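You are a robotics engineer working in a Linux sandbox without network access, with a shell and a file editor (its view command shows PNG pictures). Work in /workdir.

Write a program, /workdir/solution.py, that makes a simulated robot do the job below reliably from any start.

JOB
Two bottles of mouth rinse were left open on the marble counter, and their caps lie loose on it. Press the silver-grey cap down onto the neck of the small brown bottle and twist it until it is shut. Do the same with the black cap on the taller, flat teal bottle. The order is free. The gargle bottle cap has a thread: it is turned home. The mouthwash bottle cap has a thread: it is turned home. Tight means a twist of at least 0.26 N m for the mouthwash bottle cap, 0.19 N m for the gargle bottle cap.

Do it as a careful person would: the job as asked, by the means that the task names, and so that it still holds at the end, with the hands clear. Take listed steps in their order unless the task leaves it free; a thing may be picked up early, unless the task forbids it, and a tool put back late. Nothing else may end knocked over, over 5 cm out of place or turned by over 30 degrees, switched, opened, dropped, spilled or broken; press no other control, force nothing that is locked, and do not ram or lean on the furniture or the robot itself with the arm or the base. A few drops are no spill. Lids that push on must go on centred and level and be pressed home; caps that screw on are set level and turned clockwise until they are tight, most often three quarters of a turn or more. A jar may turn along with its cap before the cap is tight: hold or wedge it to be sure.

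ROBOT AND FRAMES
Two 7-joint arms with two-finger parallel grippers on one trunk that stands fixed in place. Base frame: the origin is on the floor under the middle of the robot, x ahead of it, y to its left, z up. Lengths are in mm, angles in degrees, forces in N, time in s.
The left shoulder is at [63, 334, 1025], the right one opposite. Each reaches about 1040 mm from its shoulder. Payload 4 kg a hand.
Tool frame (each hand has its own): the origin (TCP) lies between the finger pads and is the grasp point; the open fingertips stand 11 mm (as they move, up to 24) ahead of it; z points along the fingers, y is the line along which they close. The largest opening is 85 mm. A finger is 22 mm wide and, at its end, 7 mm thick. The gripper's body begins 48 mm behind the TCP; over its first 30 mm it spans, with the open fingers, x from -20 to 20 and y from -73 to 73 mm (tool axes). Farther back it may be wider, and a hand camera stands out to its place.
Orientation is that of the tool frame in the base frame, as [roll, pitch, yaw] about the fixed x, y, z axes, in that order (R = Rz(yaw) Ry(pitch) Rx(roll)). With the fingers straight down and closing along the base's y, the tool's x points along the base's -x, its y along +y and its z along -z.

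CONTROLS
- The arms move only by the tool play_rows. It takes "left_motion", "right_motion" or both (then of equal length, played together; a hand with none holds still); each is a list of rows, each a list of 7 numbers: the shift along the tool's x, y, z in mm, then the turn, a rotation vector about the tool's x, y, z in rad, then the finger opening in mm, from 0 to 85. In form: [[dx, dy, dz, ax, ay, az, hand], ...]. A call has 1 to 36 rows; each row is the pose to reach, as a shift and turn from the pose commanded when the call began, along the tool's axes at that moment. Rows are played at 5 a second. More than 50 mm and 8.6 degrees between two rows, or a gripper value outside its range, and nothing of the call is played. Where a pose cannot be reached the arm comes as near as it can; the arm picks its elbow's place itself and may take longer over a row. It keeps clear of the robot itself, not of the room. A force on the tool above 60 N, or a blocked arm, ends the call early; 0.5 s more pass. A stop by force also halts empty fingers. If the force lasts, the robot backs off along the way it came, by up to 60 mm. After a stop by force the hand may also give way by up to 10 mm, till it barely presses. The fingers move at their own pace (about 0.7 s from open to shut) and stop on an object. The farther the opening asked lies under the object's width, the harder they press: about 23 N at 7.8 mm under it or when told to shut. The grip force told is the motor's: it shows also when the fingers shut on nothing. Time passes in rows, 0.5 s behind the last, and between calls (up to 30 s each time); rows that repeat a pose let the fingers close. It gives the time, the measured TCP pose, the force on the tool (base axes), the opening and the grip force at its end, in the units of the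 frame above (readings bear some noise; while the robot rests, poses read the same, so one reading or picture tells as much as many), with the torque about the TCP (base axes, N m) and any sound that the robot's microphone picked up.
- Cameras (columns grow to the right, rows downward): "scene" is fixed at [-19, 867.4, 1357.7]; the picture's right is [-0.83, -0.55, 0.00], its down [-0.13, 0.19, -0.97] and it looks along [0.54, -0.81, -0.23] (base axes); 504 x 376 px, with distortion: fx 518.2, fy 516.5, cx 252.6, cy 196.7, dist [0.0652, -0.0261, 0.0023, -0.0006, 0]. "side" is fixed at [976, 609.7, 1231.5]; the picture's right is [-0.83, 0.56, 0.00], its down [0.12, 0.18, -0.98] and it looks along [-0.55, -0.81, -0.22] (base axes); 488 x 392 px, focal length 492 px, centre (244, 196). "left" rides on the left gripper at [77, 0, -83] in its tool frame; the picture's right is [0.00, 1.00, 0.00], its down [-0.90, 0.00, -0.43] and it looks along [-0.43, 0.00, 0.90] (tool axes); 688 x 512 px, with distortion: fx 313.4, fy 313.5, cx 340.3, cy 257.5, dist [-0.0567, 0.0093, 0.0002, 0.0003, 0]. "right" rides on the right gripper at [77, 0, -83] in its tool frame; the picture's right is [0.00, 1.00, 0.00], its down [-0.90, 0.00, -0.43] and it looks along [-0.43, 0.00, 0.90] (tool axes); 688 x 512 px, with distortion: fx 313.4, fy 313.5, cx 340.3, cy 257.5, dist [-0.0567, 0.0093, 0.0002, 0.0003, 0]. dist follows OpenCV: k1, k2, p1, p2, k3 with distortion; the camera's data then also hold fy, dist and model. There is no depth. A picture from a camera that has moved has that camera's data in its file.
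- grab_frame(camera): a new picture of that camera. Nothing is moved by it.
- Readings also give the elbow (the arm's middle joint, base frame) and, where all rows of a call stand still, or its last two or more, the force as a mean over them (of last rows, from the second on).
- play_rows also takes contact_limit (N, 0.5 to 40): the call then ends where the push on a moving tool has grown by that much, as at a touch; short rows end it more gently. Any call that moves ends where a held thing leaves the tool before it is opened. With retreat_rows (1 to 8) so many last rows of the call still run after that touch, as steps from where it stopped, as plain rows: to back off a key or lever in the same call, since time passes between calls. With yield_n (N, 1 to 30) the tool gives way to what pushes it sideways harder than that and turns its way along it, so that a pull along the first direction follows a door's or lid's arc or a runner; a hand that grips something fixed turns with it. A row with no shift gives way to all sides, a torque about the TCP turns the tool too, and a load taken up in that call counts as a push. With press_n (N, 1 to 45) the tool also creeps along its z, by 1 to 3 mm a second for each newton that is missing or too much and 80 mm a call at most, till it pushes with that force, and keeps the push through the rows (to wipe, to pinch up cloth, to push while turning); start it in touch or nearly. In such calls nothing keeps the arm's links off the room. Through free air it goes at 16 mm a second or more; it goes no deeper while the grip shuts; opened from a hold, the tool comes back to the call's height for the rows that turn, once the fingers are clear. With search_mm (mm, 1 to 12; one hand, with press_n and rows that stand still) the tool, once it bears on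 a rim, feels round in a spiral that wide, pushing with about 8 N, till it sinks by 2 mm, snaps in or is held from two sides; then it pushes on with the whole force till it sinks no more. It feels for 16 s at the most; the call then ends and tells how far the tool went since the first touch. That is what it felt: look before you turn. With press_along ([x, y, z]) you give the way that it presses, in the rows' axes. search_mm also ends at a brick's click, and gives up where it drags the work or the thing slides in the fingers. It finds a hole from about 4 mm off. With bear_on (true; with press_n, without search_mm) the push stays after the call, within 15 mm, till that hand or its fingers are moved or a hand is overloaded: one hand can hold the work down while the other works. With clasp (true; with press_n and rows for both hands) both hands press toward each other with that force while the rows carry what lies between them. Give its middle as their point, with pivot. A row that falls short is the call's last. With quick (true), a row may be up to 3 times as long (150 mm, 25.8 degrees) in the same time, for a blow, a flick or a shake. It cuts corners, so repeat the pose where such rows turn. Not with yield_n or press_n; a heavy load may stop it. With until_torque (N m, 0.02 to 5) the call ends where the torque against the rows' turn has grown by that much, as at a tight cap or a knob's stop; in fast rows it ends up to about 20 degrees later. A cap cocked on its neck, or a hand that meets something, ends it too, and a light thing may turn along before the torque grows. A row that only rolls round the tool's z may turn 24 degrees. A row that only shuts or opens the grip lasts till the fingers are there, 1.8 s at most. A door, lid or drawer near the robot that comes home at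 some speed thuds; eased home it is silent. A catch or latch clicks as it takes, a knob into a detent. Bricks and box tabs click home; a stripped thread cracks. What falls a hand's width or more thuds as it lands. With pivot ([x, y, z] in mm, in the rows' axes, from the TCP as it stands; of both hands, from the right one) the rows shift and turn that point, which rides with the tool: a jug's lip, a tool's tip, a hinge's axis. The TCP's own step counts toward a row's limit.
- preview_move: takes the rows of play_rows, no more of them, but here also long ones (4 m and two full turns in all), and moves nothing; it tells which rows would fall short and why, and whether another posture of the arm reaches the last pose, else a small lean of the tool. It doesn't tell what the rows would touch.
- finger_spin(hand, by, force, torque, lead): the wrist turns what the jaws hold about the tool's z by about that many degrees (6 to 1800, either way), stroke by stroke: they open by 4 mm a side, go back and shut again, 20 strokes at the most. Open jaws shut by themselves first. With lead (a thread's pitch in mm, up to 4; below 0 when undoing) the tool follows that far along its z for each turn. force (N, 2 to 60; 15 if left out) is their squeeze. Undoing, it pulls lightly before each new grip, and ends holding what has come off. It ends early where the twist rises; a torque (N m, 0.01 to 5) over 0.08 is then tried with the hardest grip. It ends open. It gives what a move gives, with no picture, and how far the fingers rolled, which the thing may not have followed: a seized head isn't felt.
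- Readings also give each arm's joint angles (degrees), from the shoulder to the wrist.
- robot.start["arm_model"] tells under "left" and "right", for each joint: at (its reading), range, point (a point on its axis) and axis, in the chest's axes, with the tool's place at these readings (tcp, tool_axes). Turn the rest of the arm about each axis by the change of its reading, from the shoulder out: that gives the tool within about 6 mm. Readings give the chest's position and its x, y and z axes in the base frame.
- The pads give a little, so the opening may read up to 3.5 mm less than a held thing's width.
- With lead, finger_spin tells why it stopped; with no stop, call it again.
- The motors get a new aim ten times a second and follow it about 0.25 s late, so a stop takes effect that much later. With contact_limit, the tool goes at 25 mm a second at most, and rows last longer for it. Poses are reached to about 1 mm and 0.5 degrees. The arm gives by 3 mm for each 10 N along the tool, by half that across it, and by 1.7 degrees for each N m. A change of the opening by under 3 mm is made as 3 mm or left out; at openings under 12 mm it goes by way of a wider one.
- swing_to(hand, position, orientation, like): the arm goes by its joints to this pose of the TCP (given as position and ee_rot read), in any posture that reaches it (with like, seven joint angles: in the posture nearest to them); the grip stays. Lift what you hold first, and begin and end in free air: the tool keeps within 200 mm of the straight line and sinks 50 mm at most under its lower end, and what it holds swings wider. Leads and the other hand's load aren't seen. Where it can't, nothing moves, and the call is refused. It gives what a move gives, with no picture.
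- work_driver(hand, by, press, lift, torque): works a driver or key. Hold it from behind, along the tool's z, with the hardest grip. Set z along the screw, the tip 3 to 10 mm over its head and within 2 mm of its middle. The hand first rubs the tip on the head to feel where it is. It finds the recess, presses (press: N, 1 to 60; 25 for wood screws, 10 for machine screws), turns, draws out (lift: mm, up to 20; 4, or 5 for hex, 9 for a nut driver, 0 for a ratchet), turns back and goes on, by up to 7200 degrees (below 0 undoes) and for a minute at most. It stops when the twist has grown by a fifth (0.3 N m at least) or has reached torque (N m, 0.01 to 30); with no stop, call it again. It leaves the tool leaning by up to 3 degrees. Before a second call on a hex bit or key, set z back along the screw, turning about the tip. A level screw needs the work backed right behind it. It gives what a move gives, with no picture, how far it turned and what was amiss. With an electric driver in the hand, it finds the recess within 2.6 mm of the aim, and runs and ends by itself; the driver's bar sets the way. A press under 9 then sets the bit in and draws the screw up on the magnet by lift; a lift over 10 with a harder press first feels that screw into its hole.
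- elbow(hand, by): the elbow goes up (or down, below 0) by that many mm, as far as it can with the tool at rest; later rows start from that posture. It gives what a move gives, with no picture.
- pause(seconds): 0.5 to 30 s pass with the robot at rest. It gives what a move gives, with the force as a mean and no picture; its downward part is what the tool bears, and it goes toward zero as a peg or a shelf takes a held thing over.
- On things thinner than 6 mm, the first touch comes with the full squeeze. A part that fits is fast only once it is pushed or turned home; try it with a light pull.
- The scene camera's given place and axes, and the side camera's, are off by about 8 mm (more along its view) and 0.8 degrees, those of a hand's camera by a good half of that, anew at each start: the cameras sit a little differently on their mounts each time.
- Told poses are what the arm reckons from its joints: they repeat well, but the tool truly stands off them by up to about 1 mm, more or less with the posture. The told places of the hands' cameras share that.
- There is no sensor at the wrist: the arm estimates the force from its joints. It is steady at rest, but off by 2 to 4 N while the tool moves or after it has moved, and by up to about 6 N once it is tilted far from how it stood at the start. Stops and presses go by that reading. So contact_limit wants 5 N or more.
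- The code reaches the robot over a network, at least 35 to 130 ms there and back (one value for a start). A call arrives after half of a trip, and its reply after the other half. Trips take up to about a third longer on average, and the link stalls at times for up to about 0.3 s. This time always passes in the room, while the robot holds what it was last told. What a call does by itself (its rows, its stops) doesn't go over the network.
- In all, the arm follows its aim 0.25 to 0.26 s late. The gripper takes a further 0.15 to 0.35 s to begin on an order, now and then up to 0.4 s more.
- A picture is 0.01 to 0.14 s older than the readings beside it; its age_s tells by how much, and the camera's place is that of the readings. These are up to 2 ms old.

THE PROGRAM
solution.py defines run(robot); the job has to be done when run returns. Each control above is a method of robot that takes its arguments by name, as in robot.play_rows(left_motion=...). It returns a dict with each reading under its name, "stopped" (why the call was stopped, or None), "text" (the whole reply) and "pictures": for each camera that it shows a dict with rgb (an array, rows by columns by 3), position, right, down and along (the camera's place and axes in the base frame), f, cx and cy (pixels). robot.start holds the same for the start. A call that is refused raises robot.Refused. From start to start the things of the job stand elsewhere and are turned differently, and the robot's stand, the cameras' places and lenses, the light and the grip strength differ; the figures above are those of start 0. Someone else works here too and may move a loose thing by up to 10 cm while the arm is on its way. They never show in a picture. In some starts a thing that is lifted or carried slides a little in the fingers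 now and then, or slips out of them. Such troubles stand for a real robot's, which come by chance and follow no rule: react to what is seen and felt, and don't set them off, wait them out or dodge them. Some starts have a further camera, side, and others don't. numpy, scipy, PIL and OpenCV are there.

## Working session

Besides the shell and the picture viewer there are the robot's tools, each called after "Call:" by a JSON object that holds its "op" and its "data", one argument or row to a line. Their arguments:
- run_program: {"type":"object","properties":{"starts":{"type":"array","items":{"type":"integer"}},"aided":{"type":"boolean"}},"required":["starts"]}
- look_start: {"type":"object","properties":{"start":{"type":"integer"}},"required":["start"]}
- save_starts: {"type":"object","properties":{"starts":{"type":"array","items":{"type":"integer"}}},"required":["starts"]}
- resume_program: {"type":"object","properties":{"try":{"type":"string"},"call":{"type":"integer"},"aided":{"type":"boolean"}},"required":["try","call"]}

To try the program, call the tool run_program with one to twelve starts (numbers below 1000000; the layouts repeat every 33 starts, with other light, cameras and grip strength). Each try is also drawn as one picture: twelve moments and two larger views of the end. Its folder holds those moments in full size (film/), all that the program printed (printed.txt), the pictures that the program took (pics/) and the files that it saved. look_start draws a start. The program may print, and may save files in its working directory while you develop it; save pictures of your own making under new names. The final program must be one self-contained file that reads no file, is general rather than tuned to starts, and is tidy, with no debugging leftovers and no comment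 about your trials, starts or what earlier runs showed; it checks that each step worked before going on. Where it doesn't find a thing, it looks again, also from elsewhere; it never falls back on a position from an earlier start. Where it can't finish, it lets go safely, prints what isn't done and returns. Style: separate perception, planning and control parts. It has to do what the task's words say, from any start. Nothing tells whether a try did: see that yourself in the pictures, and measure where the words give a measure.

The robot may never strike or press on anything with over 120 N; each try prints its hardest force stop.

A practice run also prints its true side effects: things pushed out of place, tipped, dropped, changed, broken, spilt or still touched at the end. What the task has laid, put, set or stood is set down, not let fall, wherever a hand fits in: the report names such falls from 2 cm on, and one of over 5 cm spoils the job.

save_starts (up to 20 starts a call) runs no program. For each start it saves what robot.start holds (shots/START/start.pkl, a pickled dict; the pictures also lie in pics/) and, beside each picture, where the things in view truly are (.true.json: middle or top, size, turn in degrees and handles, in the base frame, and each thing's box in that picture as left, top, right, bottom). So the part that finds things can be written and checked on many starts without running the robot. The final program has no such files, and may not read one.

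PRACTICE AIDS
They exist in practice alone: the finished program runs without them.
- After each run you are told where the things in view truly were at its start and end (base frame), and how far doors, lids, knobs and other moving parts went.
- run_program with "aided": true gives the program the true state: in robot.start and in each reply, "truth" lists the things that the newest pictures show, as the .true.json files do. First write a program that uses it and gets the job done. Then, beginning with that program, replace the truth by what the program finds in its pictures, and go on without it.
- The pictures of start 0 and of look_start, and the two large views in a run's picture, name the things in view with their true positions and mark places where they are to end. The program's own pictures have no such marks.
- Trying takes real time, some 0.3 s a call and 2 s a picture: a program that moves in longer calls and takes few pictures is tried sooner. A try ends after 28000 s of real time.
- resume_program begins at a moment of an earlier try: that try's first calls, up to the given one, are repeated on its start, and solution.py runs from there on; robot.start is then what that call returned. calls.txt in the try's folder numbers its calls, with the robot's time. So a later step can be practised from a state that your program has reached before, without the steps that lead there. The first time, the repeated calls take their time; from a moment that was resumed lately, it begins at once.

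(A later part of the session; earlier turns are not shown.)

```bash
cd /workdir && cat src/30_planning.py
```

```text
# ======================================================================================
# Planning: which hand takes what from where, and along which paths
# ======================================================================================

MARGINS = (14.0, 5.0)      # room kept around the hand: the first that can be had
ROOMY = 35.0               # more room than this is no better
CARRY_LIFT = 8.0
CAP_OPENING = 62.0
CAP_GRIP_HEIGHT, CAP_GRIP_LEAD = 12.0, 14.0
CAP_BELOW_TCP = CAP_GRIP_HEIGHT + CAP_GRIP_LEAD
HOVER_GAP = 7.0
# Ways to take a thing, as (pitch, height of the grip, how far its axis lies ahead of the TCP).
CAP_WAYS = [(pitch, CAP_GRIP_HEIGHT, CAP_GRIP_LEAD) for pitch in (90.0, 72.0, 55.0)]
BOTTLE_WAYS = {GARGLE: [(20.0, 60.0, 6.0), (40.0, 66.0, 10.0), (55.0, 68.0, 16.0)],
               MOUTHWASH: [(15.0, 140.0, 10.0), (32.0, 140.0, 16.0), (45.0, 142.0, 20.0)]}
TWISTS = (0.0, -8.0, 8.0, -15.0, 15.0, -21.0, 21.0)    # the jaws square a flat bottle up


def rest_pose(hand):
    return make_pose((500.0, 320.0 * SIDE[hand], 1180.0), 0.0, 50.0)


def start_pose(hand, pitch):
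    """Where a reach begins: a level hand needs its wrist bent the other way than at rest."""
    if pitch > 45.0:
        return rest_pose(hand)
    return make_pose((620.0, 270.0 * SIDE[hand], 1170.0), -15.0 * SIDE[hand], 10.0)


def survey_poses(hand):
    side = SIDE[hand]
    return [make_pose((540, 150 * side, 1135), -10 * side, 40),
            make_pose((640, 110 * side, 1150), 0, 65),
            make_pose((660, 290 * side, 1150), -60 * side, 50)]


def arm_span(hand, poses):
    """From the shoulder to the wrist."""
    return poses[..., :3] - WRIST_TO_TCP * tool_axes(poses)[..., 2] - SHOULDER[hand]


def in_reach(hand, poses):
    """Whether the arm has these poses within its length and its wrist's range, elbow up."""
    span = arm_span(hand, poses)
    length, outward = np.linalg.norm(span, axis=-1, keepdims=True), unit(span)
    cosine = np.clip((length ** 2 + FOREARM ** 2 - UPPER_ARM ** 2) / (2 * length * FOREARM), -1, 1)
    forearm = outward * cosine - unit(UP - outward * outward[..., 2:]) * np.sqrt(1 - cosine ** 2)
    bend = np.degrees(np.arccos(np.clip((forearm * tool_axes(poses)[..., 2]).sum(-1), -1, 1)))
    twist = np.abs(poses[..., 3] - bearing(span))
    return (length[..., 0] > 270) & (length[..., 0] < 724) & (bend < 113) & (twist < 160)


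def sample(path, step=15.0):
    """Poses along a path, so that no part of the hand moves much more than a step between two."""
    poses = [path[0][None]]
    for a, b in zip(path, path[1:]):
        travel = np.linalg.norm((b - a)[:3]) + 3.0 * np.linalg.norm((b - a)[3:])
        poses.append(np.linspace(a, b, int(travel / step) + 2)[1:])
    return np.vstack(poses)


def path_length(path):
    return sum(np.linalg.norm((b - a) * (1, 1, 1, 2, 2)) for a, b in zip(path, path[1:]))


class Space:
    """The room that one hand has. It may come close to the thing `near`; `load` is what it
    carries, as points in the tool frame; `partner` is the other hand's pose and opening."""

    def __init__(self, world, hand, opening, near=None, load=None, partner=None):
        self.world, self.hand, self.near, self.partner = world, hand, near, partner
        self.own = len(hand_points(opening))
        self.points = hand_points(opening) if load is None else np.vstack([hand_points(opening), load])

    def room(self, poses):
        """The least gap around the hand for each pose; below zero where the pose won't do."""
        gaps = np.full(len(poses), -1.0)
        reached = np.flatnonzero(in_reach(self.hand, poses))
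        for part in np.array_split(reached, len(reached) // 100 + 1) if len(reached) else ():
            gaps[part] = self.gaps(poses[part])
        return gaps

    def along(self, path):
        poses = sample(path)
        if not in_reach(self.hand, poses).all():
            return -1.0
        coarse = self.gaps(poses[::4]).min()
        return coarse if coarse < min(MARGINS) else self.gaps(poses).min()

    def placed(self, poses):
        return self.points @ np.swapaxes(tool_axes(poses), 1, 2) + poses[:, None, :3]

    def gaps(self, poses):
        points = self.placed(poses)
        own = points[:, :self.own]
        gaps = np.minimum(self.world.clutter.distance(points).min(axis=1), ROOMY)
        fouled = ((own[..., 0] > self.world.edge - 10) & (own[..., 2] < self.world.top + 2.5)).any(axis=1)
        for shape, thing in self.world.things.items():
            if shape == self.near:
                fouled |= thing.distance(own).min(axis=1) < 2.5
            else:
                gaps = np.minimum(gaps, thing.distance(points).min(axis=1))
        if self.partner is not None:
            pose, opening = self.partner
            local = (points - pose[:3]) @ tool_axes(pose)
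            lows, highs = np.swapaxes(hand_boxes(opening), 0, 1)
            close = ((local > lows.min(0) - ROOMY) & (local < highs.max(0) + ROOMY)).all(axis=-1)
            outside = np.maximum(np.maximum(lows - local[close][:, None], local[close][:, None] - highs), 0)
            np.minimum.at(gaps, np.nonzero(close)[0], np.linalg.norm(outside, axis=-1).min(axis=1) + 6.0)
        return np.where(fouled, -1.0, gaps)


@dataclass(frozen=True, eq=False)
class Grasp:
    """A way to take a thing: the path runs from the start pose over `above` and the stand-off
    to the grip. `twist` is the turn that the closing jaws give to a flat bottle."""
    hand: str
    thing: Thing
    opening: float
    path: list
    twist: float = 0.0
    cost: float = 0.0

    @property
    def grip(self):
        return self.path[-1]

    @property
    def load(self):
        held = replace(self.thing, yaw=self.thing.yaw + self.twist)
        return (held.points() - self.grip[:3]) @ tool_axes(self.grip)

    def pose_at(self, foot, heading):
        """The hand's pose with the held thing standing on `foot`."""
        offset = Rotation.from_euler("z", heading - self.grip[3], degrees=True).apply(
            self.grip[:3] - self.thing.foot)
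        return make_pose(foot + offset, heading, self.grip[4])

    def thing_at(self, pose):
        """The held thing, with the hand at this pose."""
        turn = pose[3] - self.grip[3]
        offset = Rotation.from_euler("z", turn, degrees=True).apply(self.thing.foot - self.grip[:3])
        return Thing(self.thing.shape, pose[:3] + offset, self.thing.yaw + self.twist + turn)

    def carrying(self, world, partner=None):
        shape = self.thing.shape
        return Space(world.without(shape), self.hand, shape.width, load=self.load, partner=partner)


def grip_pose(thing, heading, pitch, height, lead):
    """The pose that has the thing's axis, at this height, `lead` ahead of the TCP."""
    pose = make_pose(thing.foot + height * UP, heading, pitch)
    return shifted(pose, -lead * tool_axes(pose)[:, 2])


def way_down(space, pose, margin):
    """A free path from the start pose to this one, from above, or None."""
    start = start_pose(space.hand, pose[4])
    homeward = level(bearing(SHOULDER[space.hand] - pose[:3]))
    for pull, height in itertools.product((0, 60, 120, 180), (290, 220, 150)):
        above = shifted(pose, pull * homeward + max(space.world.top + height - pose[2], 0) * UP)
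        if space.along([above, pose]) >= margin and space.along([start, above]) >= margin:
            return [start, above, pose]
    return None


def way_in(space, grip, margin):
    """A free path from the start pose over a stand-off to a grip pose, with its room, or None."""
    back = -tool_axes(grip)[:, 2]
    offs = [(45, 0)] if space.near in CAPS else [(85, 10), (55, 60), (10, 115)]
    for behind, over in offs:
        stand_off = shifted(grip, behind * back + over * UP)
        room = space.along([stand_off, grip])
        path = room >= margin and way_down(space, stand_off, min(room, margin + 8))
        if path:
            return [*path, grip], room
    return None


def way_out(space, pose, between_fingers):
    """A path back to the start pose, as free as can be had."""
    for margin in (*MARGINS, 0.0):
        if between_fingers:
            path = (way_in(space, pose, margin) or [None])[0]
        else:
            path = way_down(space, pose, margin)
        if path:
            return path[::-1]
    back = shifted(pose, -(30.0 if between_fingers else 0.0) * tool_axes(pose)[:, 2])
    homeward = level(bearing(SHOULDER[space.hand] - pose[:3]))
    above = shifted(back, 90 * homeward * (pose[4] > 60) + max(space.world.top + 270 - back[2], 0) * UP)
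    return [pose, back, above, start_pose(space.hand, pose[4])]


def grasps(world, hand, shape, ways, margin, partner=None, facing=None):
    """Grasps of a thing, best first. `ways` lists (pitch, grip height, lead); `facing` is the
    heading liked best, by default the one straight out from the shoulder."""
    thing = world.things[shape]
    outward = bearing(thing.foot - SHOULDER[hand])
    if shape.is_flat:
        headings = [(wrap(thing.yaw + end + twist), twist) for end in (0, 180) for twist in TWISTS]
    else:
        headings = [(outward + turn, 0.0) for turn in range(-120, 121, 10)]
    opening = CAP_OPENING if shape in CAPS else WIDE_OPEN
    space = Space(world, hand, opening, near=shape, partner=partner)
    options = [(grip_pose(thing, heading, *way), twist, 6.0 * rank)
               for rank, way in enumerate(ways) for heading, twist in headings]
    rooms = space.room(np.array([pose for pose, _, _ in options]))
    liked = outward if facing is None else facing
    costs = [0.15 * abs(pose[3] - liked) + 0.6 * abs(twist) + extra - room
             for (pose, twist, extra), room in zip(options, rooms)]
    for index in np.argsort(costs)[:12]:
        found = way_in(space, options[index][0], margin) if rooms[index] >= margin else None
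        if found:
            path, room = found
            yield Grasp(hand, thing, opening, path, options[index][1],
                        costs[index] + rooms[index] - room)


def carry_path(world, grasp, start, end, margin, detours=True):
    """A low path over the counter for a held thing, between two poses that have it standing."""
    space = grasp.carrying(world)
    for lift in (CARRY_LIFT, CAP_HEIGHT + margin + 2):
        a, b = shifted(start, lift * UP), shifted(end, lift * UP)
        if space.along([a, b]) >= margin:
            return [a, b]
        if not detours:
            return None
        vias = np.array([make_pose(a[:3] + reach * level(turn), heading, a[4])
                         for reach in (40, 80, 130, 190) for turn in np.arange(0.0, 360.0, 22.5)
                         for heading in {a[3], (a[3] + b[3]) / 2, b[3]}])
        vias = vias[[grasp.thing_at(via).foot[0] > world.edge + 30 for via in vias]]
        vias = vias[space.room(vias) >= margin]
        for via in sorted(vias, key=lambda via: path_length([a, via, b]))[:40]:
            if space.along([a, via]) >= margin and space.along([via, b]) >= margin:
                return [a, via, b]
    return None


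def hover_pose(bottle, heading):
    """Where the capping hand has the cap just over the neck."""
    return make_pose(bottle.foot + (bottle.shape.height + HOVER_GAP + CAP_BELOW_TCP) * UP, heading, 90.0)


def can_pick(hand, cap):
    pick = grip_pose(cap, 0.0, 90.0, CAP_GRIP_HEIGHT, CAP_GRIP_LEAD)
    return in_reach(hand, shifted(pick, 45 * UP))


def plan_fetch(world, job, holder, hold, margin):
    """The capping hand's grasp of the cap and its path to the held bottle's neck, or None.
    It arrives with its fingers to the left and right of the cap as the holder's camera sees it."""
    capper, partner = OTHER[holder], (hold, job.bottle.width)
    hover = hover_pose(world.things[job.bottle], hold[3])
    closing_in = Space(world.without(job.cap), capper, job.cap.width, job.bottle, partner=partner)
    for grasp in itertools.islice(grasps(world, capper, job.cap, CAP_WAYS[:1], margin, partner, hold[3]), 2):
        space = grasp.carrying(world, partner)
        lifted = shifted(grasp.grip, 12 * UP)
        vias = np.array([make_pose(hover[:3] + reach * level(turn), heading, 90.0)
                         for reach in (70, 100, 130) for turn in np.arange(0.0, 360.0, 20.0)
                         for heading in (hover[3], lifted[3])])
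        vias = vias[vias[:, 0] > world.edge + 15]
        vias = vias[space.room(vias) >= margin]
        for via in sorted(vias, key=lambda via: path_length([lifted, via, hover]))[:16]:
            if space.along([lifted, via]) >= margin and closing_in.along([via, hover]) >= margin:
                return grasp, [lifted, via, hover]
    return None


def stations(world, job, grasp, margin):
    """Poses in which this grasp holds the bottle where the other hand can cap it, with costs."""
    capper = OTHER[grasp.hand]
    rest = world.without(job.bottle).without(job.cap)
    turning = Space(rest, capper, CAP_OPENING)
    found = []
    for inset, y in itertools.product((36, 46, 58, 75, 100), np.arange(-260.0, 261.0, 20.0)):
        bottle = Thing(job.bottle, np.array([world.edge + inset, y, world.top]))
        hover = hover_pose(bottle, 0.0)
        if not in_reach(capper, hover):
            continue
        sweep = np.array([shifted(hover_pose(bottle, turn), -25 * UP) for turn in range(-150, 151, 30)])
        room = turning.gaps(sweep).min()
        if room < margin:
            continue
        strain = max(np.linalg.norm(arm_span(capper, hover)) - 695, 0)
        for heading in -SIDE[grasp.hand] * np.arange(-10.0, 91.0, 10.0):
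            pose = grasp.pose_at(bottle.foot, heading)
            if grasp.thing_at(pose).points()[:, 0].min() > world.edge + 5:
                found.append((pose, 0.1 * path_length([grasp.grip, pose]) + 0.6 * max(70 - inset, 0)
                              + 0.5 * strain - 0.5 * room))
    if not found:
        return []
    rooms = grasp.carrying(world).room(np.array([pose for pose, _ in found]))
    ranked = [(pose, cost - room) for (pose, cost), room in zip(found, rooms) if room >= margin]
    return [pose for pose, _ in sorted(ranked, key=lambda station: station[1])]


@dataclass(frozen=True, eq=False)
class Move:
    """Take a thing with `grasp` and carry it along `path`; the hand ends at `end`."""
    grasp: Grasp
    path: list
    end: np.ndarray


def spread(poses, count, apart=25.0):
    """The first poses of a list that aren't much like an earlier one."""
    chosen = []
    for pose in poses:
        if len(chosen) < count and all(path_length([pose, other]) >= apart for other in chosen):
            chosen.append(pose)
    return chosen


def plan_hold(world, job, holder, margin):
    """How this hand brings the bottle to a station. If the world has the cap in it, the other
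    hand must be able to fetch that, too."""
    cap = world.things.get(job.cap)
    if cap and not can_pick(OTHER[holder], cap):
        return None
    for grasp in itertools.islice(grasps(world, holder, job.bottle, job.holds, margin), 2):
        options = [hold for hold in stations(world, job, grasp, margin)
                   if not cap or grasp.thing_at(hold).distance(cap.foot) > 55]
        blocked = []
        for hold in spread(options, 12):
            if cap and not plan_fetch(world.with_thing(grasp.thing_at(hold)), job, holder, hold, margin):
                continue
            path = carry_path(world, grasp, grasp.grip, hold, margin, detours=False)
            if path:
                return Move(grasp, path, hold)
            blocked.append(hold)
        for hold in blocked[:4]:
            path = carry_path(world, grasp, grasp.grip, hold, margin)
            if path:
                return Move(grasp, path, hold)
    return None


def plan_shift(world, shape, places, margin, headings, accept=None):
    """How one hand takes a thing to one of these places (the earlier the better) and leaves it
    there. `headings` gives a grasp's possible headings at the end; `accept` judges the result."""
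    for way in CAP_WAYS if shape in CAPS else BOTTLE_WAYS[shape]:
        options = [grasp for hand in HANDS
                   for grasp in itertools.islice(grasps(world, hand, shape, [way], margin), 3)]
        for grasp in sorted(options, key=lambda grasp: grasp.cost):
            ends = np.array([grasp.pose_at(place, heading) for place in places for heading in headings(grasp)])
            ends = ends[Space(world.without(shape), grasp.hand, grasp.opening, load=grasp.load).room(ends) >= margin]
            for end in spread(ends, 4, apart=45.0 if accept else 8.0):
                after = world.with_thing(grasp.thing_at(end))
                can_leave = way_in(Space(after, grasp.hand, grasp.opening, near=shape), end, margin)
                path = can_leave and carry_path(world, grasp, grasp.grip, end, margin)
                if path and (accept is None or accept(after)):
                    return Move(grasp, path, end)
    return None


def free_places(world, shape, insets, apart):
    """Places near the counter's edge and away from the other things, the nearest first."""
    places = [np.array([world.edge + inset, y, world.top])
              for inset in insets for y in np.arange(-330.0, 331.0, 30.0)]
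    places = [place for place in places if world.clutter.distance(place + 15 * UP) > 50 and all(
        other.distance(place) > apart for other in world.without(shape).things.values())]
    return sorted(places, key=lambda place: np.linalg.norm(place - world.things[shape].foot))


def plan_cap_shift(world, job, hold, margin):
    """How the cap gets to where it is out of this hold's way, and can be fetched during it."""
    holder, cap = hold.grasp.hand, world.things[job.cap]
    swept = hold.grasp.carrying(world).placed(sample([*hold.grasp.path[2:], *hold.path], 30.0))
    held = hold.grasp.thing_at(hold.end)
    places = [place for place in free_places(world, job.cap, (45, 65, 90, 120), 65)
              if can_pick(OTHER[holder], replace(cap, foot=place + (12, 0, 0)))
              and replace(cap, foot=place).distance(swept).min() > 2 * margin
              and held.distance(place) > 85]
    return places and plan_shift(
        world, job.cap, places, margin, lambda grasp: (grasp.grip[3], -30.0 * SIDE[grasp.hand]),
        lambda after: plan_fetch(after.with_thing(held), job, holder, hold.end, margin))


def plan_job(world, job):
    """The next move for a bottle that is still open, and whether it is the one for capping.
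    Otherwise it puts the cap or the bottle where capping becomes possible."""
    cap, bare = world.things[job.cap], world.without(job.cap)
    capper = min(HANDS, key=lambda hand: np.linalg.norm(cap.foot - SHOULDER[hand]))
    holder = OTHER[capper]
    for margin in MARGINS:
        move = plan_hold(world, job, holder, margin) or plan_hold(world, job, capper, margin)
        if move:
            return move, True
        hold = plan_hold(bare, job, holder, margin)
        move = hold and plan_cap_shift(world, job, hold, margin)
        if move:
            return move, False
        here = world.things[job.bottle].foot
        places = [place for place in free_places(world, job.bottle, (90, 125, 160), 80)
                  if not hold or np.linalg.norm(place - here) > 50]
        move = places and plan_shift(
            world, job.bottle, places, margin, lambda grasp: (-10.0 * SIDE[holder], -30.0 * SIDE[grasp.hand]),
            lambda after: plan_hold(after.without(job.cap), job, holder, margin))
        if move:
            return move, False
    raise Trouble(f"there is no room to take the {job.bottle.name} and its cap")


def plan_return(world, home):
    """The move that takes a bottle back to where it stood, or right next to that."""
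    for margin, (reach, slack) in itertools.product(MARGINS, ((0, 0), (12, 10), (28, 18))):
        places = [home.foot] + [home.foot + reach * level(turn) for turn in np.arange(0.0, 360.0, 45.0) if reach]

        def headings(grasp):
            heading = grasp.grip[3] + wrap(home.yaw - grasp.thing.yaw - grasp.twist)
            return sorted({heading, heading - slack, heading + slack}, key=lambda h: abs(h - heading))

        move = plan_shift(world, home.shape, places, margin, headings)
        if move:
            return move
    raise Trouble(f"there is no room to put the {home.shape.name} back")
```

```bash
cd /workdir && cat src/40_control.py src/50_job.py tools/dev.py tools/truth_eyes.py tools/mk.sh
```

```text
# ======================================================================================
# Control: the arms, the fingers and the cameras
# ======================================================================================

TRAVEL, CAREFUL, GENTLE = 170.0, 90.0, 55.0      # mean speeds in mm/s
ROWS_PER_SECOND, MAX_ROWS = 5, 36
TOUCH, BUMP = 10.0, 14.0                         # contact limits in N


class Arm:
    """One arm with its hand. `readings` is shared by both arms and kept up to date by each."""

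    def __init__(self, robot, hand, readings):
        self.robot, self.hand, self.readings = robot, hand, readings
        self.opening = WIDE_OPEN
        self.heading = 0.0

    def read(self, name):
        return np.array(self.readings[f"{self.hand}_{name}"], dtype=float)

    @property
    def position(self):
        return self.read("position")

    @property
    def axes(self):
        return Rotation.from_euler("xyz", self.read("ee_rot"), degrees=True).as_matrix()

    @property
    def pose(self):
        _, y, z = self.axes.T
        heading = self.heading + wrap(bearing(np.cross(UP, y)) - self.heading)
        return make_pose(self.position, heading, np.degrees(np.arctan2(-z[2], z @ level(heading))))

    @property
    def width(self):
        return float(self.read("gripper_width"))

    def call(self, control, **arguments):
        try:
            reply = getattr(self.robot, control)(**arguments)
        except self.robot.Refused as refusal:
            raise Trouble(f"the {self.hand} arm refused a move: {refusal}") from refusal
        self.readings.update(reply)
        return reply

    def play(self, steps, **options):
        """Plays rows, given as shift and turn in the tool's axes; the fingers keep their order."""
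        rows = [[*map(float, step), float(self.opening)] for step in steps]
        return self.call("play_rows", **{f"{self.hand}_motion": rows}, **options)

    def swing(self, pose):
        """Goes by the joints, through free air, into the posture that has the elbow up."""
        angles = Rotation.from_matrix(tool_axes(pose)).as_euler("xyz", degrees=True)
        wrist_bend = 50.0 if pose[4] > 45.0 else -45.0
        self.call("swing_to", hand=self.hand, position=pose[:3].tolist(), orientation=angles.tolist(),
                  like=[0.0, 10.0, 0.0, 100.0, 0.0, wrist_bend, 0.0])
        self.heading = pose[3]
        self.expect(pose)

    def steer(self, pose, speed=GENTLE, **options):
        """Moves straight to a pose, easing in and out. Returns why it stopped early, or None."""
        start, position, axes = self.pose, self.position, self.axes
        change = pose - start
        seconds = max(np.linalg.norm(change[:3]) / speed, np.linalg.norm(change[3:]) / min(0.3 * speed, 25.0))
        count = int(np.ceil(seconds * ROWS_PER_SECOND)) + 1
        if count > MAX_ROWS:
            return self.steer(start + change / 2, speed, **options) or self.steer(pose, speed, **options)
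        shares = np.arange(1, count + 1) / count
        poses = start + (shares ** 2 * (3 - 2 * shares))[:, None] * change
        turns = Rotation.from_matrix(axes.T @ tool_axes(poses)).as_rotvec()
        reply = self.play(np.hstack([(poses[:, :3] - position) @ axes, turns]), **options)
        self.heading = (start[3] + pose[3]) / 2
        return reply["stopped"]

    def move(self, pose, speed=GENTLE, **options):
        stopped = self.steer(pose, speed, **options)
        if stopped:
            raise Trouble(f"the {self.hand} hand was stopped: {stopped}")
        self.expect(pose)

    def follow(self, path, speed):
        for pose in path:
            if path_length([self.pose, pose]) > 1.5:
                self.move(pose, speed)

    def expect(self, pose):
        miss = pose - self.pose
        if np.linalg.norm(miss[:3]) > 9.0 or np.linalg.norm(miss[3:]) > 4.0:
            raise Trouble(f"the {self.hand} hand fell short of its aim by {np.linalg.norm(miss[:3]):.0f} mm")

    def set_fingers(self, opening):
        self.opening = opening
        self.play([np.zeros(6)])

    def holds(self, shape):
        return self.opening < shape.width and shape.width - 5.0 < self.width < shape.width + 4.0

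    def grip(self, shape):
        self.set_fingers(0.0)
        if not self.holds(shape):
            self.play([np.zeros(6)] * 5)
        if not self.holds(shape):
            raise Trouble(f"the fingers shut to {self.width:.0f} mm, which isn't the {shape.name}")

    def picture(self):
        """A picture from the hand at rest, with the tool's position and axes."""
        self.call("pause", seconds=0.5)
        reply = self.robot.grab_frame(camera=self.hand)
        return reply["pictures"][self.hand], self.position, self.axes


# ======================================================================================
# The job
# ======================================================================================

SEAT_FORCE = 8.0
THREAD_LEAD = 3.0
TORQUE_RESERVE = 0.25      # the torque that the arm tells is noisy
ROUNDS = 14


class Worker:
    def __init__(self, robot):
        readings = dict(robot.start)
        self.arms = {hand: Arm(robot, hand, readings) for hand in HANDS}
        self.eyes = Eyes()
        self.world = None
        self.grasps = {}       # hand: its grasp, from the first move till it has withdrawn
        self.homes = {}        # bottle: where it stood when it was first lifted
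        self.shut = set()      # the jobs whose caps are on and tight

    # ---- looking ----

    def look(self, hand):
        return self.eyes.view(hand, *self.arms[hand].picture())

    def survey(self):
        views = []
        for hand, arm in self.arms.items():
            for pose in survey_poses(hand):
                arm.move(pose, TRAVEL)
                views.append(self.look(hand))
            arm.swing(rest_pose(hand))
        wanted = [job.bottle for job in JOBS] + [job.cap for job in JOBS if job not in self.shut]
        self.world = self.eyes.survey(views, wanted, self.world)

    def aim(self, grasp):
        """Looks at the thing again and returns the grasp, set right by what is seen."""
        seen = self.eyes.track(self.look(grasp.hand), grasp.thing)
        if seen is None:
            raise Trouble(f"the {grasp.thing.shape.name} isn't where it was")
        self.world = self.world.with_thing(seen)
        change = np.array([*(seen.foot - grasp.thing.foot), seen.yaw - grasp.thing.yaw, 0.0])
        return replace(grasp, thing=seen, path=[*grasp.path[:-1], grasp.grip + change])

    # ---- taking, carrying and leaving ----

    def take(self, grasp):
        arm = self.arms[grasp.hand]
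        start, above, stand_off, _ = grasp.path
        arm.swing(start)
        arm.set_fingers(grasp.opening)
        self.grasps[grasp.hand] = grasp
        arm.follow([above], TRAVEL)
        grasp = self.aim(grasp)
        arm.follow([stand_off], CAREFUL)
        for share in (0.5, 1.0):
            grasp = self.aim(grasp)
            arm.move(stand_off + share * (grasp.grip - stand_off), contact_limit=BUMP)
        grasp = self.grasps[grasp.hand] = self.aim(grasp)
        arm.follow([grasp.grip], GENTLE)
        arm.grip(grasp.thing.shape)
        if grasp.thing.shape not in CAPS:
            self.homes.setdefault(grasp.thing.shape, grasp.thing)
        return grasp

    def carry(self, grasp, path, end):
        arm, shape = self.arms[grasp.hand], grasp.thing.shape
        for pose in path:
            arm.move(pose, GENTLE)
            self.look(grasp.hand)
            if not arm.holds(shape):
                raise Trouble(f"the {shape.name} left the fingers")
        self.set_down(grasp)

    def set_down(self, grasp):
        """Lowers the held thing till it stands, and eases the fingers off it."""
        arm, shape = self.arms[grasp.hand], grasp.thing.shape
        pose = arm.pose
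        pose[2] = grasp.grip[2] - 0.5
        arm.steer(pose, 12.0, contact_limit=TOUCH)
        self.look(grasp.hand)
        arm.set_fingers(shape.width + 9.0)
        pose[2] = grasp.grip[2]
        arm.move(pose)
        self.world = self.world.with_thing(grasp.thing_at(pose))

    def withdraw(self, hand):
        """Sets down what the hand still holds, and takes it back to its rest."""
        arm, grasp = self.arms[hand], self.grasps.pop(hand, None)
        if grasp:
            shape = grasp.thing.shape
            if arm.holds(shape):
                self.set_down(grasp)
            arm.set_fingers(grasp.opening)
            other = self.arms[OTHER[hand]]
            space = Space(self.world, hand, grasp.opening, shape, partner=(other.pose, round(other.width)))
            thing = self.world.things.get(shape)
            between = thing is not None and thing.distance(arm.position) < 25.0
            path = way_out(space, arm.pose, between)
            arm.follow(path[1:2], GENTLE)
            arm.follow(path[2:], TRAVEL)
        arm.swing(rest_pose(hand))
        arm.set_fingers(WIDE_OPEN)

    def shift(self, move):
        grasp = self.take(move.grasp)
        self.carry(grasp, [shifted(grasp.grip, move.path[0][:3] - move.grasp.grip[:3]), *move.path[1:]], move.end)
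        return grasp

    # ---- capping ----

    def cap_bottle(self, job, move):
        holder, capper = move.grasp.hand, OTHER[move.grasp.hand]
        grasp = self.shift(move)
        standing = replace(grasp, thing=self.world.things[job.bottle], path=[self.arms[holder].pose])
        self.arms[holder].follow([self.aim(standing).grip], GENTLE)
        self.arms[holder].grip(job.bottle)
        bottle = self.eyes.find_neck(self.look(holder), self.world.things[job.bottle])
        self.world = self.world.with_thing(bottle)
        for margin in MARGINS:
            fetch = plan_fetch(self.world, job, holder, self.arms[holder].pose, margin)
            if fetch:
                break
        else:
            raise Trouble(f"there is no room to fetch the {job.cap.name}")
        cap_grasp, path = fetch
        cap_grasp = self.take(cap_grasp)
        for pose in [shifted(cap_grasp.grip, 12 * UP), *path[1:]]:
            self.arms[capper].move(pose, GENTLE)
            self.look(capper)
        self.screw_on(job, holder, bottle)
        self.shut.add(job)
        self.world = self.world.without(job.cap)
        self.withdraw(capper)
        self.carry(grasp, move.path[::-1], grasp.grip)
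        self.withdraw(holder)

    def centre_cap(self, job, holder, bottle):
        arm = self.arms[OTHER[holder]]
        target = bottle.foot + (bottle.shape.height + HOVER_GAP) * UP
        for _ in range(5):
            rim = self.eyes.find_rim(self.look(holder), job.cap, arm.position - CAP_BELOW_TCP * UP)
            if np.linalg.norm((target - rim)[:2]) < 1.2:
                return
            arm.move(shifted(arm.pose, target - rim))
        raise Trouble(f"the {job.cap.name} doesn't come to rest over the neck")

    def screw_on(self, job, holder, bottle):
        arm = self.arms[OTHER[holder]]
        self.centre_cap(job, holder, bottle)
        hover = arm.pose
        arm.play([np.zeros(6)] * 14, press_n=SEAT_FORCE)
        self.look(holder)
        arm.play([(0, 0, 0, 0, 0, np.radians(turn)) for turn in range(10, 101, 10)], press_n=SEAT_FORCE)
        self.look(holder)
        arm.play([(0, 0, -lift, 0, 0, 0) for lift in range(1, 13)], contact_limit=12.0)
        self.look(holder)
        arm.play([np.zeros(6)] * 6, press_n=4)
        arm.call("finger_spin", hand=arm.hand, by=540, force=20, torque=job.tight + TORQUE_RESERVE, lead=THREAD_LEAD)
        self.look(holder)
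        arm.set_fingers(CAP_OPENING)
        pose = arm.pose
        pose[2] = hover[2]
        arm.move(pose)

    # ---- the whole of it ----

    def step(self, job):
        if job not in self.shut:
            move, for_capping = plan_job(self.world, job)
            if for_capping:
                return self.cap_bottle(job, move)
        else:
            move = plan_return(self.world, self.homes[job.bottle])
        self.shift(move)
        self.withdraw(move.grasp.hand)

    def is_done(self, job):
        bottle, home = self.world.things.get(job.bottle), self.homes.get(job.bottle)
        return (job in self.shut and bottle is not None and np.linalg.norm(bottle.foot - home.foot) < 35.0
                and abs(wrap(bottle.yaw - home.yaw)) < 25.0)

    def work(self):
        for hand, arm in self.arms.items():
            arm.swing(rest_pose(hand))
        for _ in range(ROUNDS):
            try:
                self.survey()
                left = [job for job in JOBS if not self.is_done(job)]
                if not left:
                    return
                self.step(left[0])
            except Trouble as trouble:
                print(f"{trouble}; looking again")
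                for hand in list(self.grasps)[::-1]:
                    self.withdraw(hand)


def run(robot):
    Worker(robot).work()

# ---------------- development wrapper (never part of the final program) ----------------
import pickle, traceback
np.set_printoptions(precision=1, suppress=True, linewidth=200)
class _Spy:
    def __init__(s, robot):
        s._r = robot; s.start = robot.start; s.Refused = robot.Refused; s.truth = {}; s.n = 0; s.st = dict(robot.start)
        s.log = open('log.txt', 'w'); s.shots = open('shots.pkls', 'wb'); s._note(robot.start)
    def _note(s, r):
        for t in r.get('truth') or []: s.truth[t['name']] = t
    def __getattr__(s, name):
        def f(**kw):
            import inspect
            s.n += 1
            where = '/'.join(fr.function for fr in inspect.stack(0)[1:12][::-1] if fr.function not in ('call', 'play', 'steer', 'work', 'run', 'step', 'picture', 'look', '<module>', 'move', 'f', 'cap_bottle', 'main') and fr.function[0] != '_')
            try: r = getattr(s._r, name)(**kw)
            except Exception as e:
                print(s.n, where, name, 'EXC', e, file=s.log, flush=True); raise
            s._note(r); s.st.update(r)
            if name == 'grab_frame':
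                h = kw['camera']; p = dict(r['pictures'][h]); p['png'] = cv2.imencode('.png', p.pop('rgb'))[1]
                pickle.dump(dict(n=s.n, cam=h, tag=where, pic=p, truth=r.get('truth'), state={k: v for k, v in s.st.items() if k not in ('pictures', 'truth', 'text', 'arm_model')}), s.shots); s.shots.flush()
                tt = [f"{t['name'][:1]}{'C' if 'cap' in t['name'] else ''}{t['centre']}y{t.get('yaw')}t{t.get('tilt')}".replace('.0', '').replace(' ', '') for t in r.get('truth') or [] if t['name'].startswith(('gargle b', 'mouthwash'))]
                print(s.n, where, 'PIC', h, *tt, file=s.log, flush=True)
            elif name != 'pause':
                h = kw.get('hand') or ('left' if 'left_motion' in kw else 'right'); st = s.st
                ex = [l for l in r['text'].split('\n') if not l.startswith(('left_', 'right_', 'chest', 'time')) and 'joints allow' not in l]
                o = {k: v for k, v in kw.items() if k in ('press_n', 'contact_limit', 'until_torque')}
                print(s.n, f"{st['time']:.0f}s", where, h[0], o or '', 'p', np.array(st[h + '_position']), 'F', np.array(st[h + '_force']), 'Mz', st[h + '_moment'][2], 'w', st[h + '_gripper_width'], 'j', np.round(st[h + '_joint angles']).astype(int), ex or '', file=s.log, flush=True)
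            return r
        return f
_run = run
def run(robot):
    global SPY
    SPY = _Spy(robot)
    import builtins
    _p = builtins.print
    def pr(*a, **k):
        _p(*a, **k)
        if 'file' not in k: _p('>>>', *a, file=SPY.log, flush=True)
    globals()['print'] = pr
    _run(SPY)

class Eyes:
    def view(s, hand, picture, position, axes): return None
    def _thing(s, shape, old=None):
        t = SPY.truth[shape.name]; yaw = t['yaw'] if shape.is_flat else (old.yaw if old else 0.0)
        if old and shape.is_flat: yaw = old.yaw + wrap(yaw - old.yaw, 180)
        return Thing(shape, np.array([*t['centre'][:2], 850.0]), yaw)
    def survey(s, views, wanted, old):
        c = SPY.truth['developer bottle']['centre']; edge, dy = c[0] - 160, c[1] + 415
        for w in wanted:
            if SPY.truth[w.name]['tilt'] > 10 or abs(SPY.truth[w.name]['foot_top_z'][0] - 850) > 5: raise SystemError(f'fallen {SPY.truth[w.name]}')
        return World(850.0, edge, truth_clutter(edge, dy), {w: s._thing(w, old and old.things.get(w)) for w in wanted})
    def track(s, view, thing):
        t = s._thing(thing.shape, thing)
        return t if np.linalg.norm(t.foot - thing.foot) < 18 else None
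    def find_neck(s, view, bottle): return s._thing(bottle.shape, bottle)
    def find_rim(s, view, cap, guess): return np.array(SPY.truth[cap.name]['centre']) - 10 * UP
#!/bin/bash
cd /workdir
case $1 in
 truth) (cat src/10_models.py; sed -n '/^CLUT/,/return Clutter/p' tools/tw.py; cat tools/truth_eyes.py src/30_planning.py src/40_control.py src/50_job.py tools/dev.py) > solution.py;;
 dev) cat src/*.py tools/dev.py > solution.py;;
 final) cat src/*.py > solution.py;;
esac
python3 -c "import ast;ast.parse(open('/workdir/solution.py').read())" && wc -l solution.py
```

```bash
cd /workdir && cat tools/off.py tools/p.sh tools/tw.py tools/t1.py tools/layouts.json tools/k5.py tools/k9.py tools/k12.py tools/c1.py; ls runs
```

```text
# offline helpers, appended after the sources
import pickle,sys,time,glob,os
np.set_printoptions(precision=2,suppress=True,linewidth=200)
def shots(run):
    out=[]; f=open(f'/workdir/runs/{run}/shots.pkls','rb')
    while True:
        try: out.append(pickle.load(f))
        except Exception: return out
def mkview(e):
    p=dict(e['pic']); h=e['cam']; st=e['state']
    if 'png' in p: p['rgb']=cv2.imdecode(p.pop('png'),1)
    v=View(h,p,np.array(st[h+'_position']),Rotation.from_euler('xyz',st[h+'_ee_rot'],degrees=True).as_matrix(),st[h+'_gripper_width']); v.e=e
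    return v
def TR(es):
    T={}
    for e in (es if isinstance(es,list) else [es]):
        for t in e['truth'] or []: T[t['name']]=t
    return T
def tthing(T,shape):
    t=T[shape.name]; return Thing(shape,np.array([*t['centre'][:2],t['foot_top_z'][0]]),t['yaw'])
def surveys(S):
    out=[];cur=[]
    for e in S:
        if e['tag'].endswith('survey') or e['tag']=='s': cur.append(e)
        if len(cur)==6: out.append(cur); cur=[]
    return out
def load_run(run):
    return pickle.load(open(f'/workdir/runs/{run}/shots.pkl','rb')) if run.startswith('010') else shots(run)
RUNS=['010_start2','010_start5','010_start16','010_start18','011_start1']+[f'012_start{s}' for s in (0,3,4,6,7,8,9)]
def sheet(imgs, cols, path, scale=1.0):
    h=max(i.shape[0] for i in imgs); w=max(i.shape[1] for i in imgs)
    S=np.zeros(((len(imgs)+cols-1)//cols*h,cols*w,3),np.uint8)
    for k,i in enumerate(imgs):
        r,c=divmod(k,cols); i=np.clip(i,0,255).astype(np.uint8)
        S[r*h:r*h+i.shape[0],c*w:c*w+i.shape[1]]=i[...,None] if i.ndim==2 else i[...,::-1]
    if scale!=1: S=cv2.resize(S,None,fx=scale,fy=scale,interpolation=cv2.INTER_AREA if scale<1 else cv2.INTER_CUBIC)
    cv2.imwrite(path,S)
FULL=['011_start1']+[f'012_start{s}' for s in (3,4,6,7,8,9)]
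def aims(S):
    """(index, shape, stage) of the aim pictures"""
    out=[]; i=0
    while i<len(S):
        if S[i]['tag'].endswith('aim'):
            j=i
            while j+1<len(S) and S[j+1]['tag']==S[i]['tag'] and S[j+1]['cam']==S[i]['cam']: j+=1
            T=TR(S[max(0,j-12):j+1]); p=np.array(S[j]['state'][S[j]['cam']+'_position'])
            sh=min([s for s in LOOKS if s.name in T],key=lambda s:tthing(T,s).distance(p))
            if j-i==3 or 'take' not in S[i]['tag']: out+=[(k,sh,k-i if 'take' in S[i]['tag'] else 4) for k in range(i,j+1)]
            i=j
        i+=1
    return out
def ready(e,cal):
    v=mkview(e); v.mount(*cal[0][v.hand]); v.balance(cal[3][v.hand]); return v
def draw(v,th,col,parts=None,im=None):
    im=v.rgb.copy() if im is None else im
    for p in v.camera.project(outline(v,th,parts or LOOKS[th.shape].parts)[0]): cv2.circle(im,tuple(np.round(p).astype(int)),1,col,-1)
    return im
def centres(S):
    out=[]
    for i,e in enumerate(S):
        if e['tag'].endswith('centre_cap'):
            T=TR(e); p=np.array(e['state'][e['cam']+'_position'])
            job=min([j for j in JOBS if j.bottle.name in T],key=lambda j:tthing(T,j.bottle).distance(p)); out.append((i,job))
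    return out
#!/bin/bash
cd /workdir; t=$1; shift; cat src/10*.py src/20*.py src/30*.py tools/off.py tools/$t.py > /tmp/p_$t.py; OMP_NUM_THREADS=1 OPENBLAS_NUM_THREADS=1 python3 /tmp/p_$t.py "$@"
# truth world for offline planner tests (appended after the sources)
CLUT=[((200,225),30,30,62),((150+10,-415),68,68,206),((283,-265),266,40,50),((415,185),155,200,130),((446,-55),118,170,230),((432,435),169,156,150),((150,-575),72,72,90),((410,-520),170,170,240)]
def truth_clutter(edge,dy,top=850.):
    corner=np.array([edge-150,-720.,top]); H=np.zeros((100,240))
    X,Y=np.meshgrid(corner[0]+6*(np.arange(100)+.5),corner[1]+6*(np.arange(240)+.5),indexing='ij')
    for (x,y),sx,sy,h in CLUT:
        if sx==30: x=210
        m=(abs(X-edge-x)<=sx/2+3)&(abs(Y-dy-y)<=sy/2+3)
        if sx==sy: m=np.hypot(X-edge-x,Y-dy-y)<=sx/2+4
        H[m]=np.maximum(H[m],h)
    return Clutter(corner,H)
import json,time,sys
np.set_printoptions(precision=0,suppress=True,linewidth=170)
LAY=json.load(open('/workdir/tools/layouts.json'))
def truth_world(s):
    l=LAY[str(s)]; e,dy=l['edge'],l['dy']
    T=[Thing(GARGLE,np.array([*l['g'],850.])),Thing(MOUTHWASH,np.array([*l['m'],850.]),l['yaw']),Thing(GREY_CAP,np.array([e+120,170+dy,850.])),Thing(BLACK_CAP,np.array([e+110,-170+dy,850.]))]
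    return World(850.,e,truth_clutter(e,dy),{t.shape:t for t in T})
def desc(m,w): return f"{m.grasp.thing.shape.name[:4]}{'C' if m.grasp.thing.shape in CAPS else ''} {m.grasp.hand[0]} h={m.grasp.grip[3]:.0f} p={m.grasp.grip[4]:.0f} tw={m.grasp.twist:.0f} c={m.grasp.cost:.0f} ->{m.end[:2]-(w.edge,0)},{m.end[3]:.0f} n={len(m.path)} up={m.path[0][2]-m.grasp.grip[2]:.0f}"
def simulate(w,tag):
    for job in JOBS:
        t=time.time(); out=[]; home=w.things[job.bottle]; moved=False
        try:
            for k in range(4):
                m,fin=plan_job(w,job); out.append(desc(m,w))
                if fin: break
                moved|=m.grasp.thing.shape==job.bottle
                w=w.with_thing(m.grasp.thing_at(m.end))
            else: out.append('LOOP')
            w=w.without(job.cap)
            if moved:
                m=plan_return(w,home); out.append('RET '+desc(m,w)); w=w.with_thing(m.grasp.thing_at(m.end))
        except Trouble as e: out.append('FAIL '+str(e))
        print(tag,w.edge,f"{time.time()-t:.0f}s",' | '.join(out),flush=True)
if __name__=='__main__' and len(sys.argv)>1:
    for s in eval(sys.argv[1]): simulate(truth_world(s),s)
{"0": {"edge": 590, "dy": 0, "g": [781.0, 68.0], "m": [781.0, -56.0], "yaw": -97.0}, "1": {"edge": 540.0, "dy": 0.0, "g": [741.0, 80.0], "m": [729.0, -41.0], "yaw": -2.0}, "2": {"edge": 490.0, "dy": 0.0, "g": [722.0, 122.0], "m": [679.0, -38.0], "yaw": -47.0}, "3": {"edge": 540.0, "dy": 0.0, "g": [787.0, 106.0], "m": [773.0, -53.0], "yaw": 105.0}, "4": {"edge": 540.0, "dy": 0.0, "g": [763.0, 73.0], "m": [762.0, -49.0], "yaw": 124.0}, "5": {"edge": 590, "dy": 0, "g": [766.0, 103.0], "m": [816.0, -85.0], "yaw": 151.0}, "6": {"edge": 540.0, "dy": -50.0, "g": [788.0, 15.0], "m": [756.0, -115.0], "yaw": 89.0}, "7": {"edge": 540.0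, "dy": -50.0, "g": [767.0, 64.0], "m": [753.0, -89.0], "yaw": 167.0}, "8": {"edge": 540.0, "dy": 0.0, "g": [745.0, 66.0], "m": [744.0, -113.0], "yaw": -106.0}, "9": {"edge": 540.0, "dy": 0.0, "g": [782.0, 71.0], "m": [748.0, -107.0], "yaw": 131.0}, "10": {"edge": 540.0, "dy": 0.0, "g": [767.0, 98.0], "m": [716.0, -35.0], "yaw": -62.0}, "11": {"edge": 490.0, "dy": 0.0, "g": [700.0, 90.0], "m": [713.0, -43.0], "yaw": 156.0}, "12": {"edge": 540.0, "dy": 0.0, "g": [764.0, 67.0], "m": [742.0, -108.0], "yaw": 176.0}, "13": {"edge": 590, "dy": 0, "g": [785.0, 107.0], "m": [802.0, -58.0], "yaw": 47.0}, "14": {"edge": 590, "dy": 0, "g": [815.0, 71.0], "m": [786.0, -118.0], "yaw": 67.0}, "15": {"edge": 540.0, "dy": -50.0, "g": [724.0, 61.0], "m": [767.0, -118.0], "yaw": -65.0}, "16": {"edge": 540.0, "dy": -50.0, "g": [749.0, 12.0], "m": [760.0, -146.0], "yaw": -86.0}, "17": {"edge": 590.0, "dy": -50.0, "g": [810.0, 64.0], "m": [769.0, -140.0], "yaw": 142.0}, "18": {"edge": 540.0, "dy": 0.0, "g": [766.0, 66.0], "m": [762.0, -38.0], "yaw": 120.0}, "19": {"edge": 590, "dy": 0, "g": [799.0, 125.0], "m": [814.0, -49.0], "yaw": -174.0}}C=pickle.load(open('/tmp/cal.pkl','rb')); rng=np.random.default_rng(0); rows=[]
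for run in sys.argv[1:] or FULL:
    S=load_run(run); cal=C[run]
    for i,sh,stage in aims(S):
        v=ready(S[i],cal); T=TR(S[i])
        if sh.name not in T: print(run,i,'not in view'); continue
        tt=tthing(T,sh); res=[]
        for d in (2,14,50):
            g=Thing(sh,np.array([*tt.foot[:2],cal[1]])+d*level(rng.uniform(0,360)),tt.yaw+rng.uniform(-5,5))
            th,sc=fit([v],g,20,rise=4 if stage>=2 else 0,turn=10); res.append([*(th.foot-tt.foot),wrap(th.yaw-tt.yaw,180) if sh.is_flat else 0,sc,colour_support([v],th)])
        rows.append((run,i,sh,stage,np.array(res)))
pickle.dump([(a,b,c.name,d,e) for a,b,c,d,e in rows],open('/tmp/k5.pkl','wb'))
for sh in LOOKS:
    for st in range(5):
        R=np.array([r[4] for r in rows if r[2]==sh and r[3]==st])
        if not len(R): continue
        a=R[:,:2].reshape(-1,6); far=R[:,2]; wrong=np.hypot(far[:,0],far[:,1])>6
        print(sh.name[:3],'C' if sh in CAPS else ' ',st,len(R),'max|d|',np.abs(a[:,:4]).max(0).round(1),'mean z %.1f'%a[:,2].mean(),'e',a[:,4].min().round(2),'c',a[:,5].min().round(2),np.median(a[:,5]).round(2),'wrong: e,c max',far[wrong,4:].max(0) if wrong.any() else '')
for r in rows:
    if np.abs(r[4][:2,:3]).max()>4: print(r[0],r[1],r[2].name,r[3],r[4][0],r[4][1])
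C=pickle.load(open('/tmp/cal.pkl','rb')); R=[]; ims=[]
if len(sys.argv)>1: PAD_FACE=np.array(eval(sys.argv[1]))
for run in FULL[1:]:
    S=load_run(run)
    for i,job in centres(S):
        if S[i-1]['tag'].endswith('centre_cap'): continue
        e=S[i]; v=ready(e,C[run]); o=ready(S[i-1],C[run]); T=TR(S[i-1:i+1])
        tb,tc=tthing(T,job.bottle),tthing(T,job.cap)
        vb=[ready(x,C[run]) for x in S[i-10:i] if x['cam']==v.hand][-1]
        b,sb=fit([vb],replace(tb,foot=tb.foot+(1.5,-1,1)),6,rise=4,turn=10)
        h=bearing(v.tool_axes[:,2]); F=np.array([level(h),level(h+90),UP])
        tcp=find_fingers(v,o,job.cap); off,sc=find_held_cap([v,o],[tcp,o.tool_position],job.cap,26)
        R.append(np.r_[F@(b.foot-tb.foot),F@(tcp-o.tool_position),F@off,F@(tcp+off-b.foot-(tc.foot-tb.foot))]); print(run[4:],i,job.cap.name[:3],R[-1].round(1),'%.2f %.2f'%(sb,sc),o.opening)
        lo=np.array([190,0]); hi=np.array([500,200]); k=2
        im=cv2.resize(255*(v.rgb[lo[1]:hi[1],lo[0]:hi[0]]/255)**0.55,None,fx=k,fy=k,interpolation=cv2.INTER_CUBIC)
        L=grid_of([-11.],np.r_[PAD_FACE+o.opening/2,-PAD_FACE-o.opening/2],np.arange(4.,19,2)).reshape(-1,3)@o.tool_axes.T+tcp
        for p in v.camera.project(np.vstack([outline(v,Thing(job.cap,tcp+off),(CAP_SIDE,))[0][::3],L,outline(v,b,LOOKS[job.bottle].parts)[0][::2]])): cv2.circle(im,tuple(np.round((p-lo+.5)*k-.5).astype(int)),1,(255,0,0),-1)
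        ims.append(im)
sheet(ims,3,'/workdir/view/a.png')
R=np.array(R); print(R.mean(0)); print(R.std(0))
C=pickle.load(open('/tmp/cal.pkl','rb')); ims=[]
for run in RUNS:
    m,top,edge,W=C[run]; SS=surveys(load_run(run)); S=SS[min(1,len(SS)-1)]; T=TR(S)
    V=[ready(e,C[run]) for e in S]; th=[tthing(T,s) for s in LOOKS if s.name in T and T[s.name]['foot_top_z'][0]<860]
    t=time.time(); c=map_clutter(V,th,top,edge,T['developer bottle']['centre'][1]+245+np.array([-180,520])); dt=time.time()-t
    im=cv2.applyColorMap(np.clip(c.heights,0,255).astype(np.uint8),cv2.COLORMAP_TURBO)[...,::-1].copy(); im[c.heights==0]=230
    X=grid_of(c.corner[0]+6*(np.arange(im.shape[0])+.5),c.corner[1]+6*(np.arange(im.shape[1])+.5),[850.])[:,:,0]
    for x in th: im[x.distance(X)<0]=(255,0,255)
    for n in T:
        if n.startswith(('developer bottle','heated roller',)) and 'size' in T[n] and 75>T[n]['size'][0]>25:
            d=np.hypot(*(X[...,:2]-T[n]['centre'][:2]).transpose(2,0,1)); im[abs(d-T[n]['size'][0]/2)<3]=(0,0,0)
    ims.append(im[15:][::-1,::-1])
print(dt); sheet([cv2.resize(i,None,fx=3,fy=3,interpolation=cv2.INTER_NEAREST) for i in ims],3,'/workdir/view/a.png')
C={}
for run in RUNS:
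    SS=surveys(load_run(run))
    for k,S in enumerate(SS[:2]):
        t=time.time(); V=[mkview(e) for e in S]; m,spots=calibrate(V); top,edge=find_counter(V,spots)
        res=[]
        for h in HANDS:
            vs=[v for v in V if v.hand==h]; P,px,n=find_pad_edges(vs); r=((Camera(vs[0].picture,*m[h]).project(P)-px)*n).sum(1).reshape(2,-1).mean(0)
            res+= [r[:12].mean(),r[12:18].mean(),r[18:30].mean(),r[30:].mean()]
        W={h:counter_colour([v for v in V if v.hand==h],top,edge) for h in HANDS}
        print(run,*[np.r_[m[h][0],np.degrees(Rotation.from_matrix(m[h][1]).as_euler('xyz'))].round(1) for h in HANDS],f"top {top:.1f} edge {edge}",np.round(res,1),f"{time.time()-t:.0f}s")
        if k==0: C[run]=(m,top,edge,W)
pickle.dump(C,open('/tmp/cal.pkl','wb'))
002_start0
003_start0
004_start1
005_start1
006_start1
007_start1
008_start1
009_start1
010_start16
010_start18
010_start2
010_start5
011_start1
012_start0
012_start3
012_start4
012_start5
012_start6
012_start7
012_start8
012_start9
```

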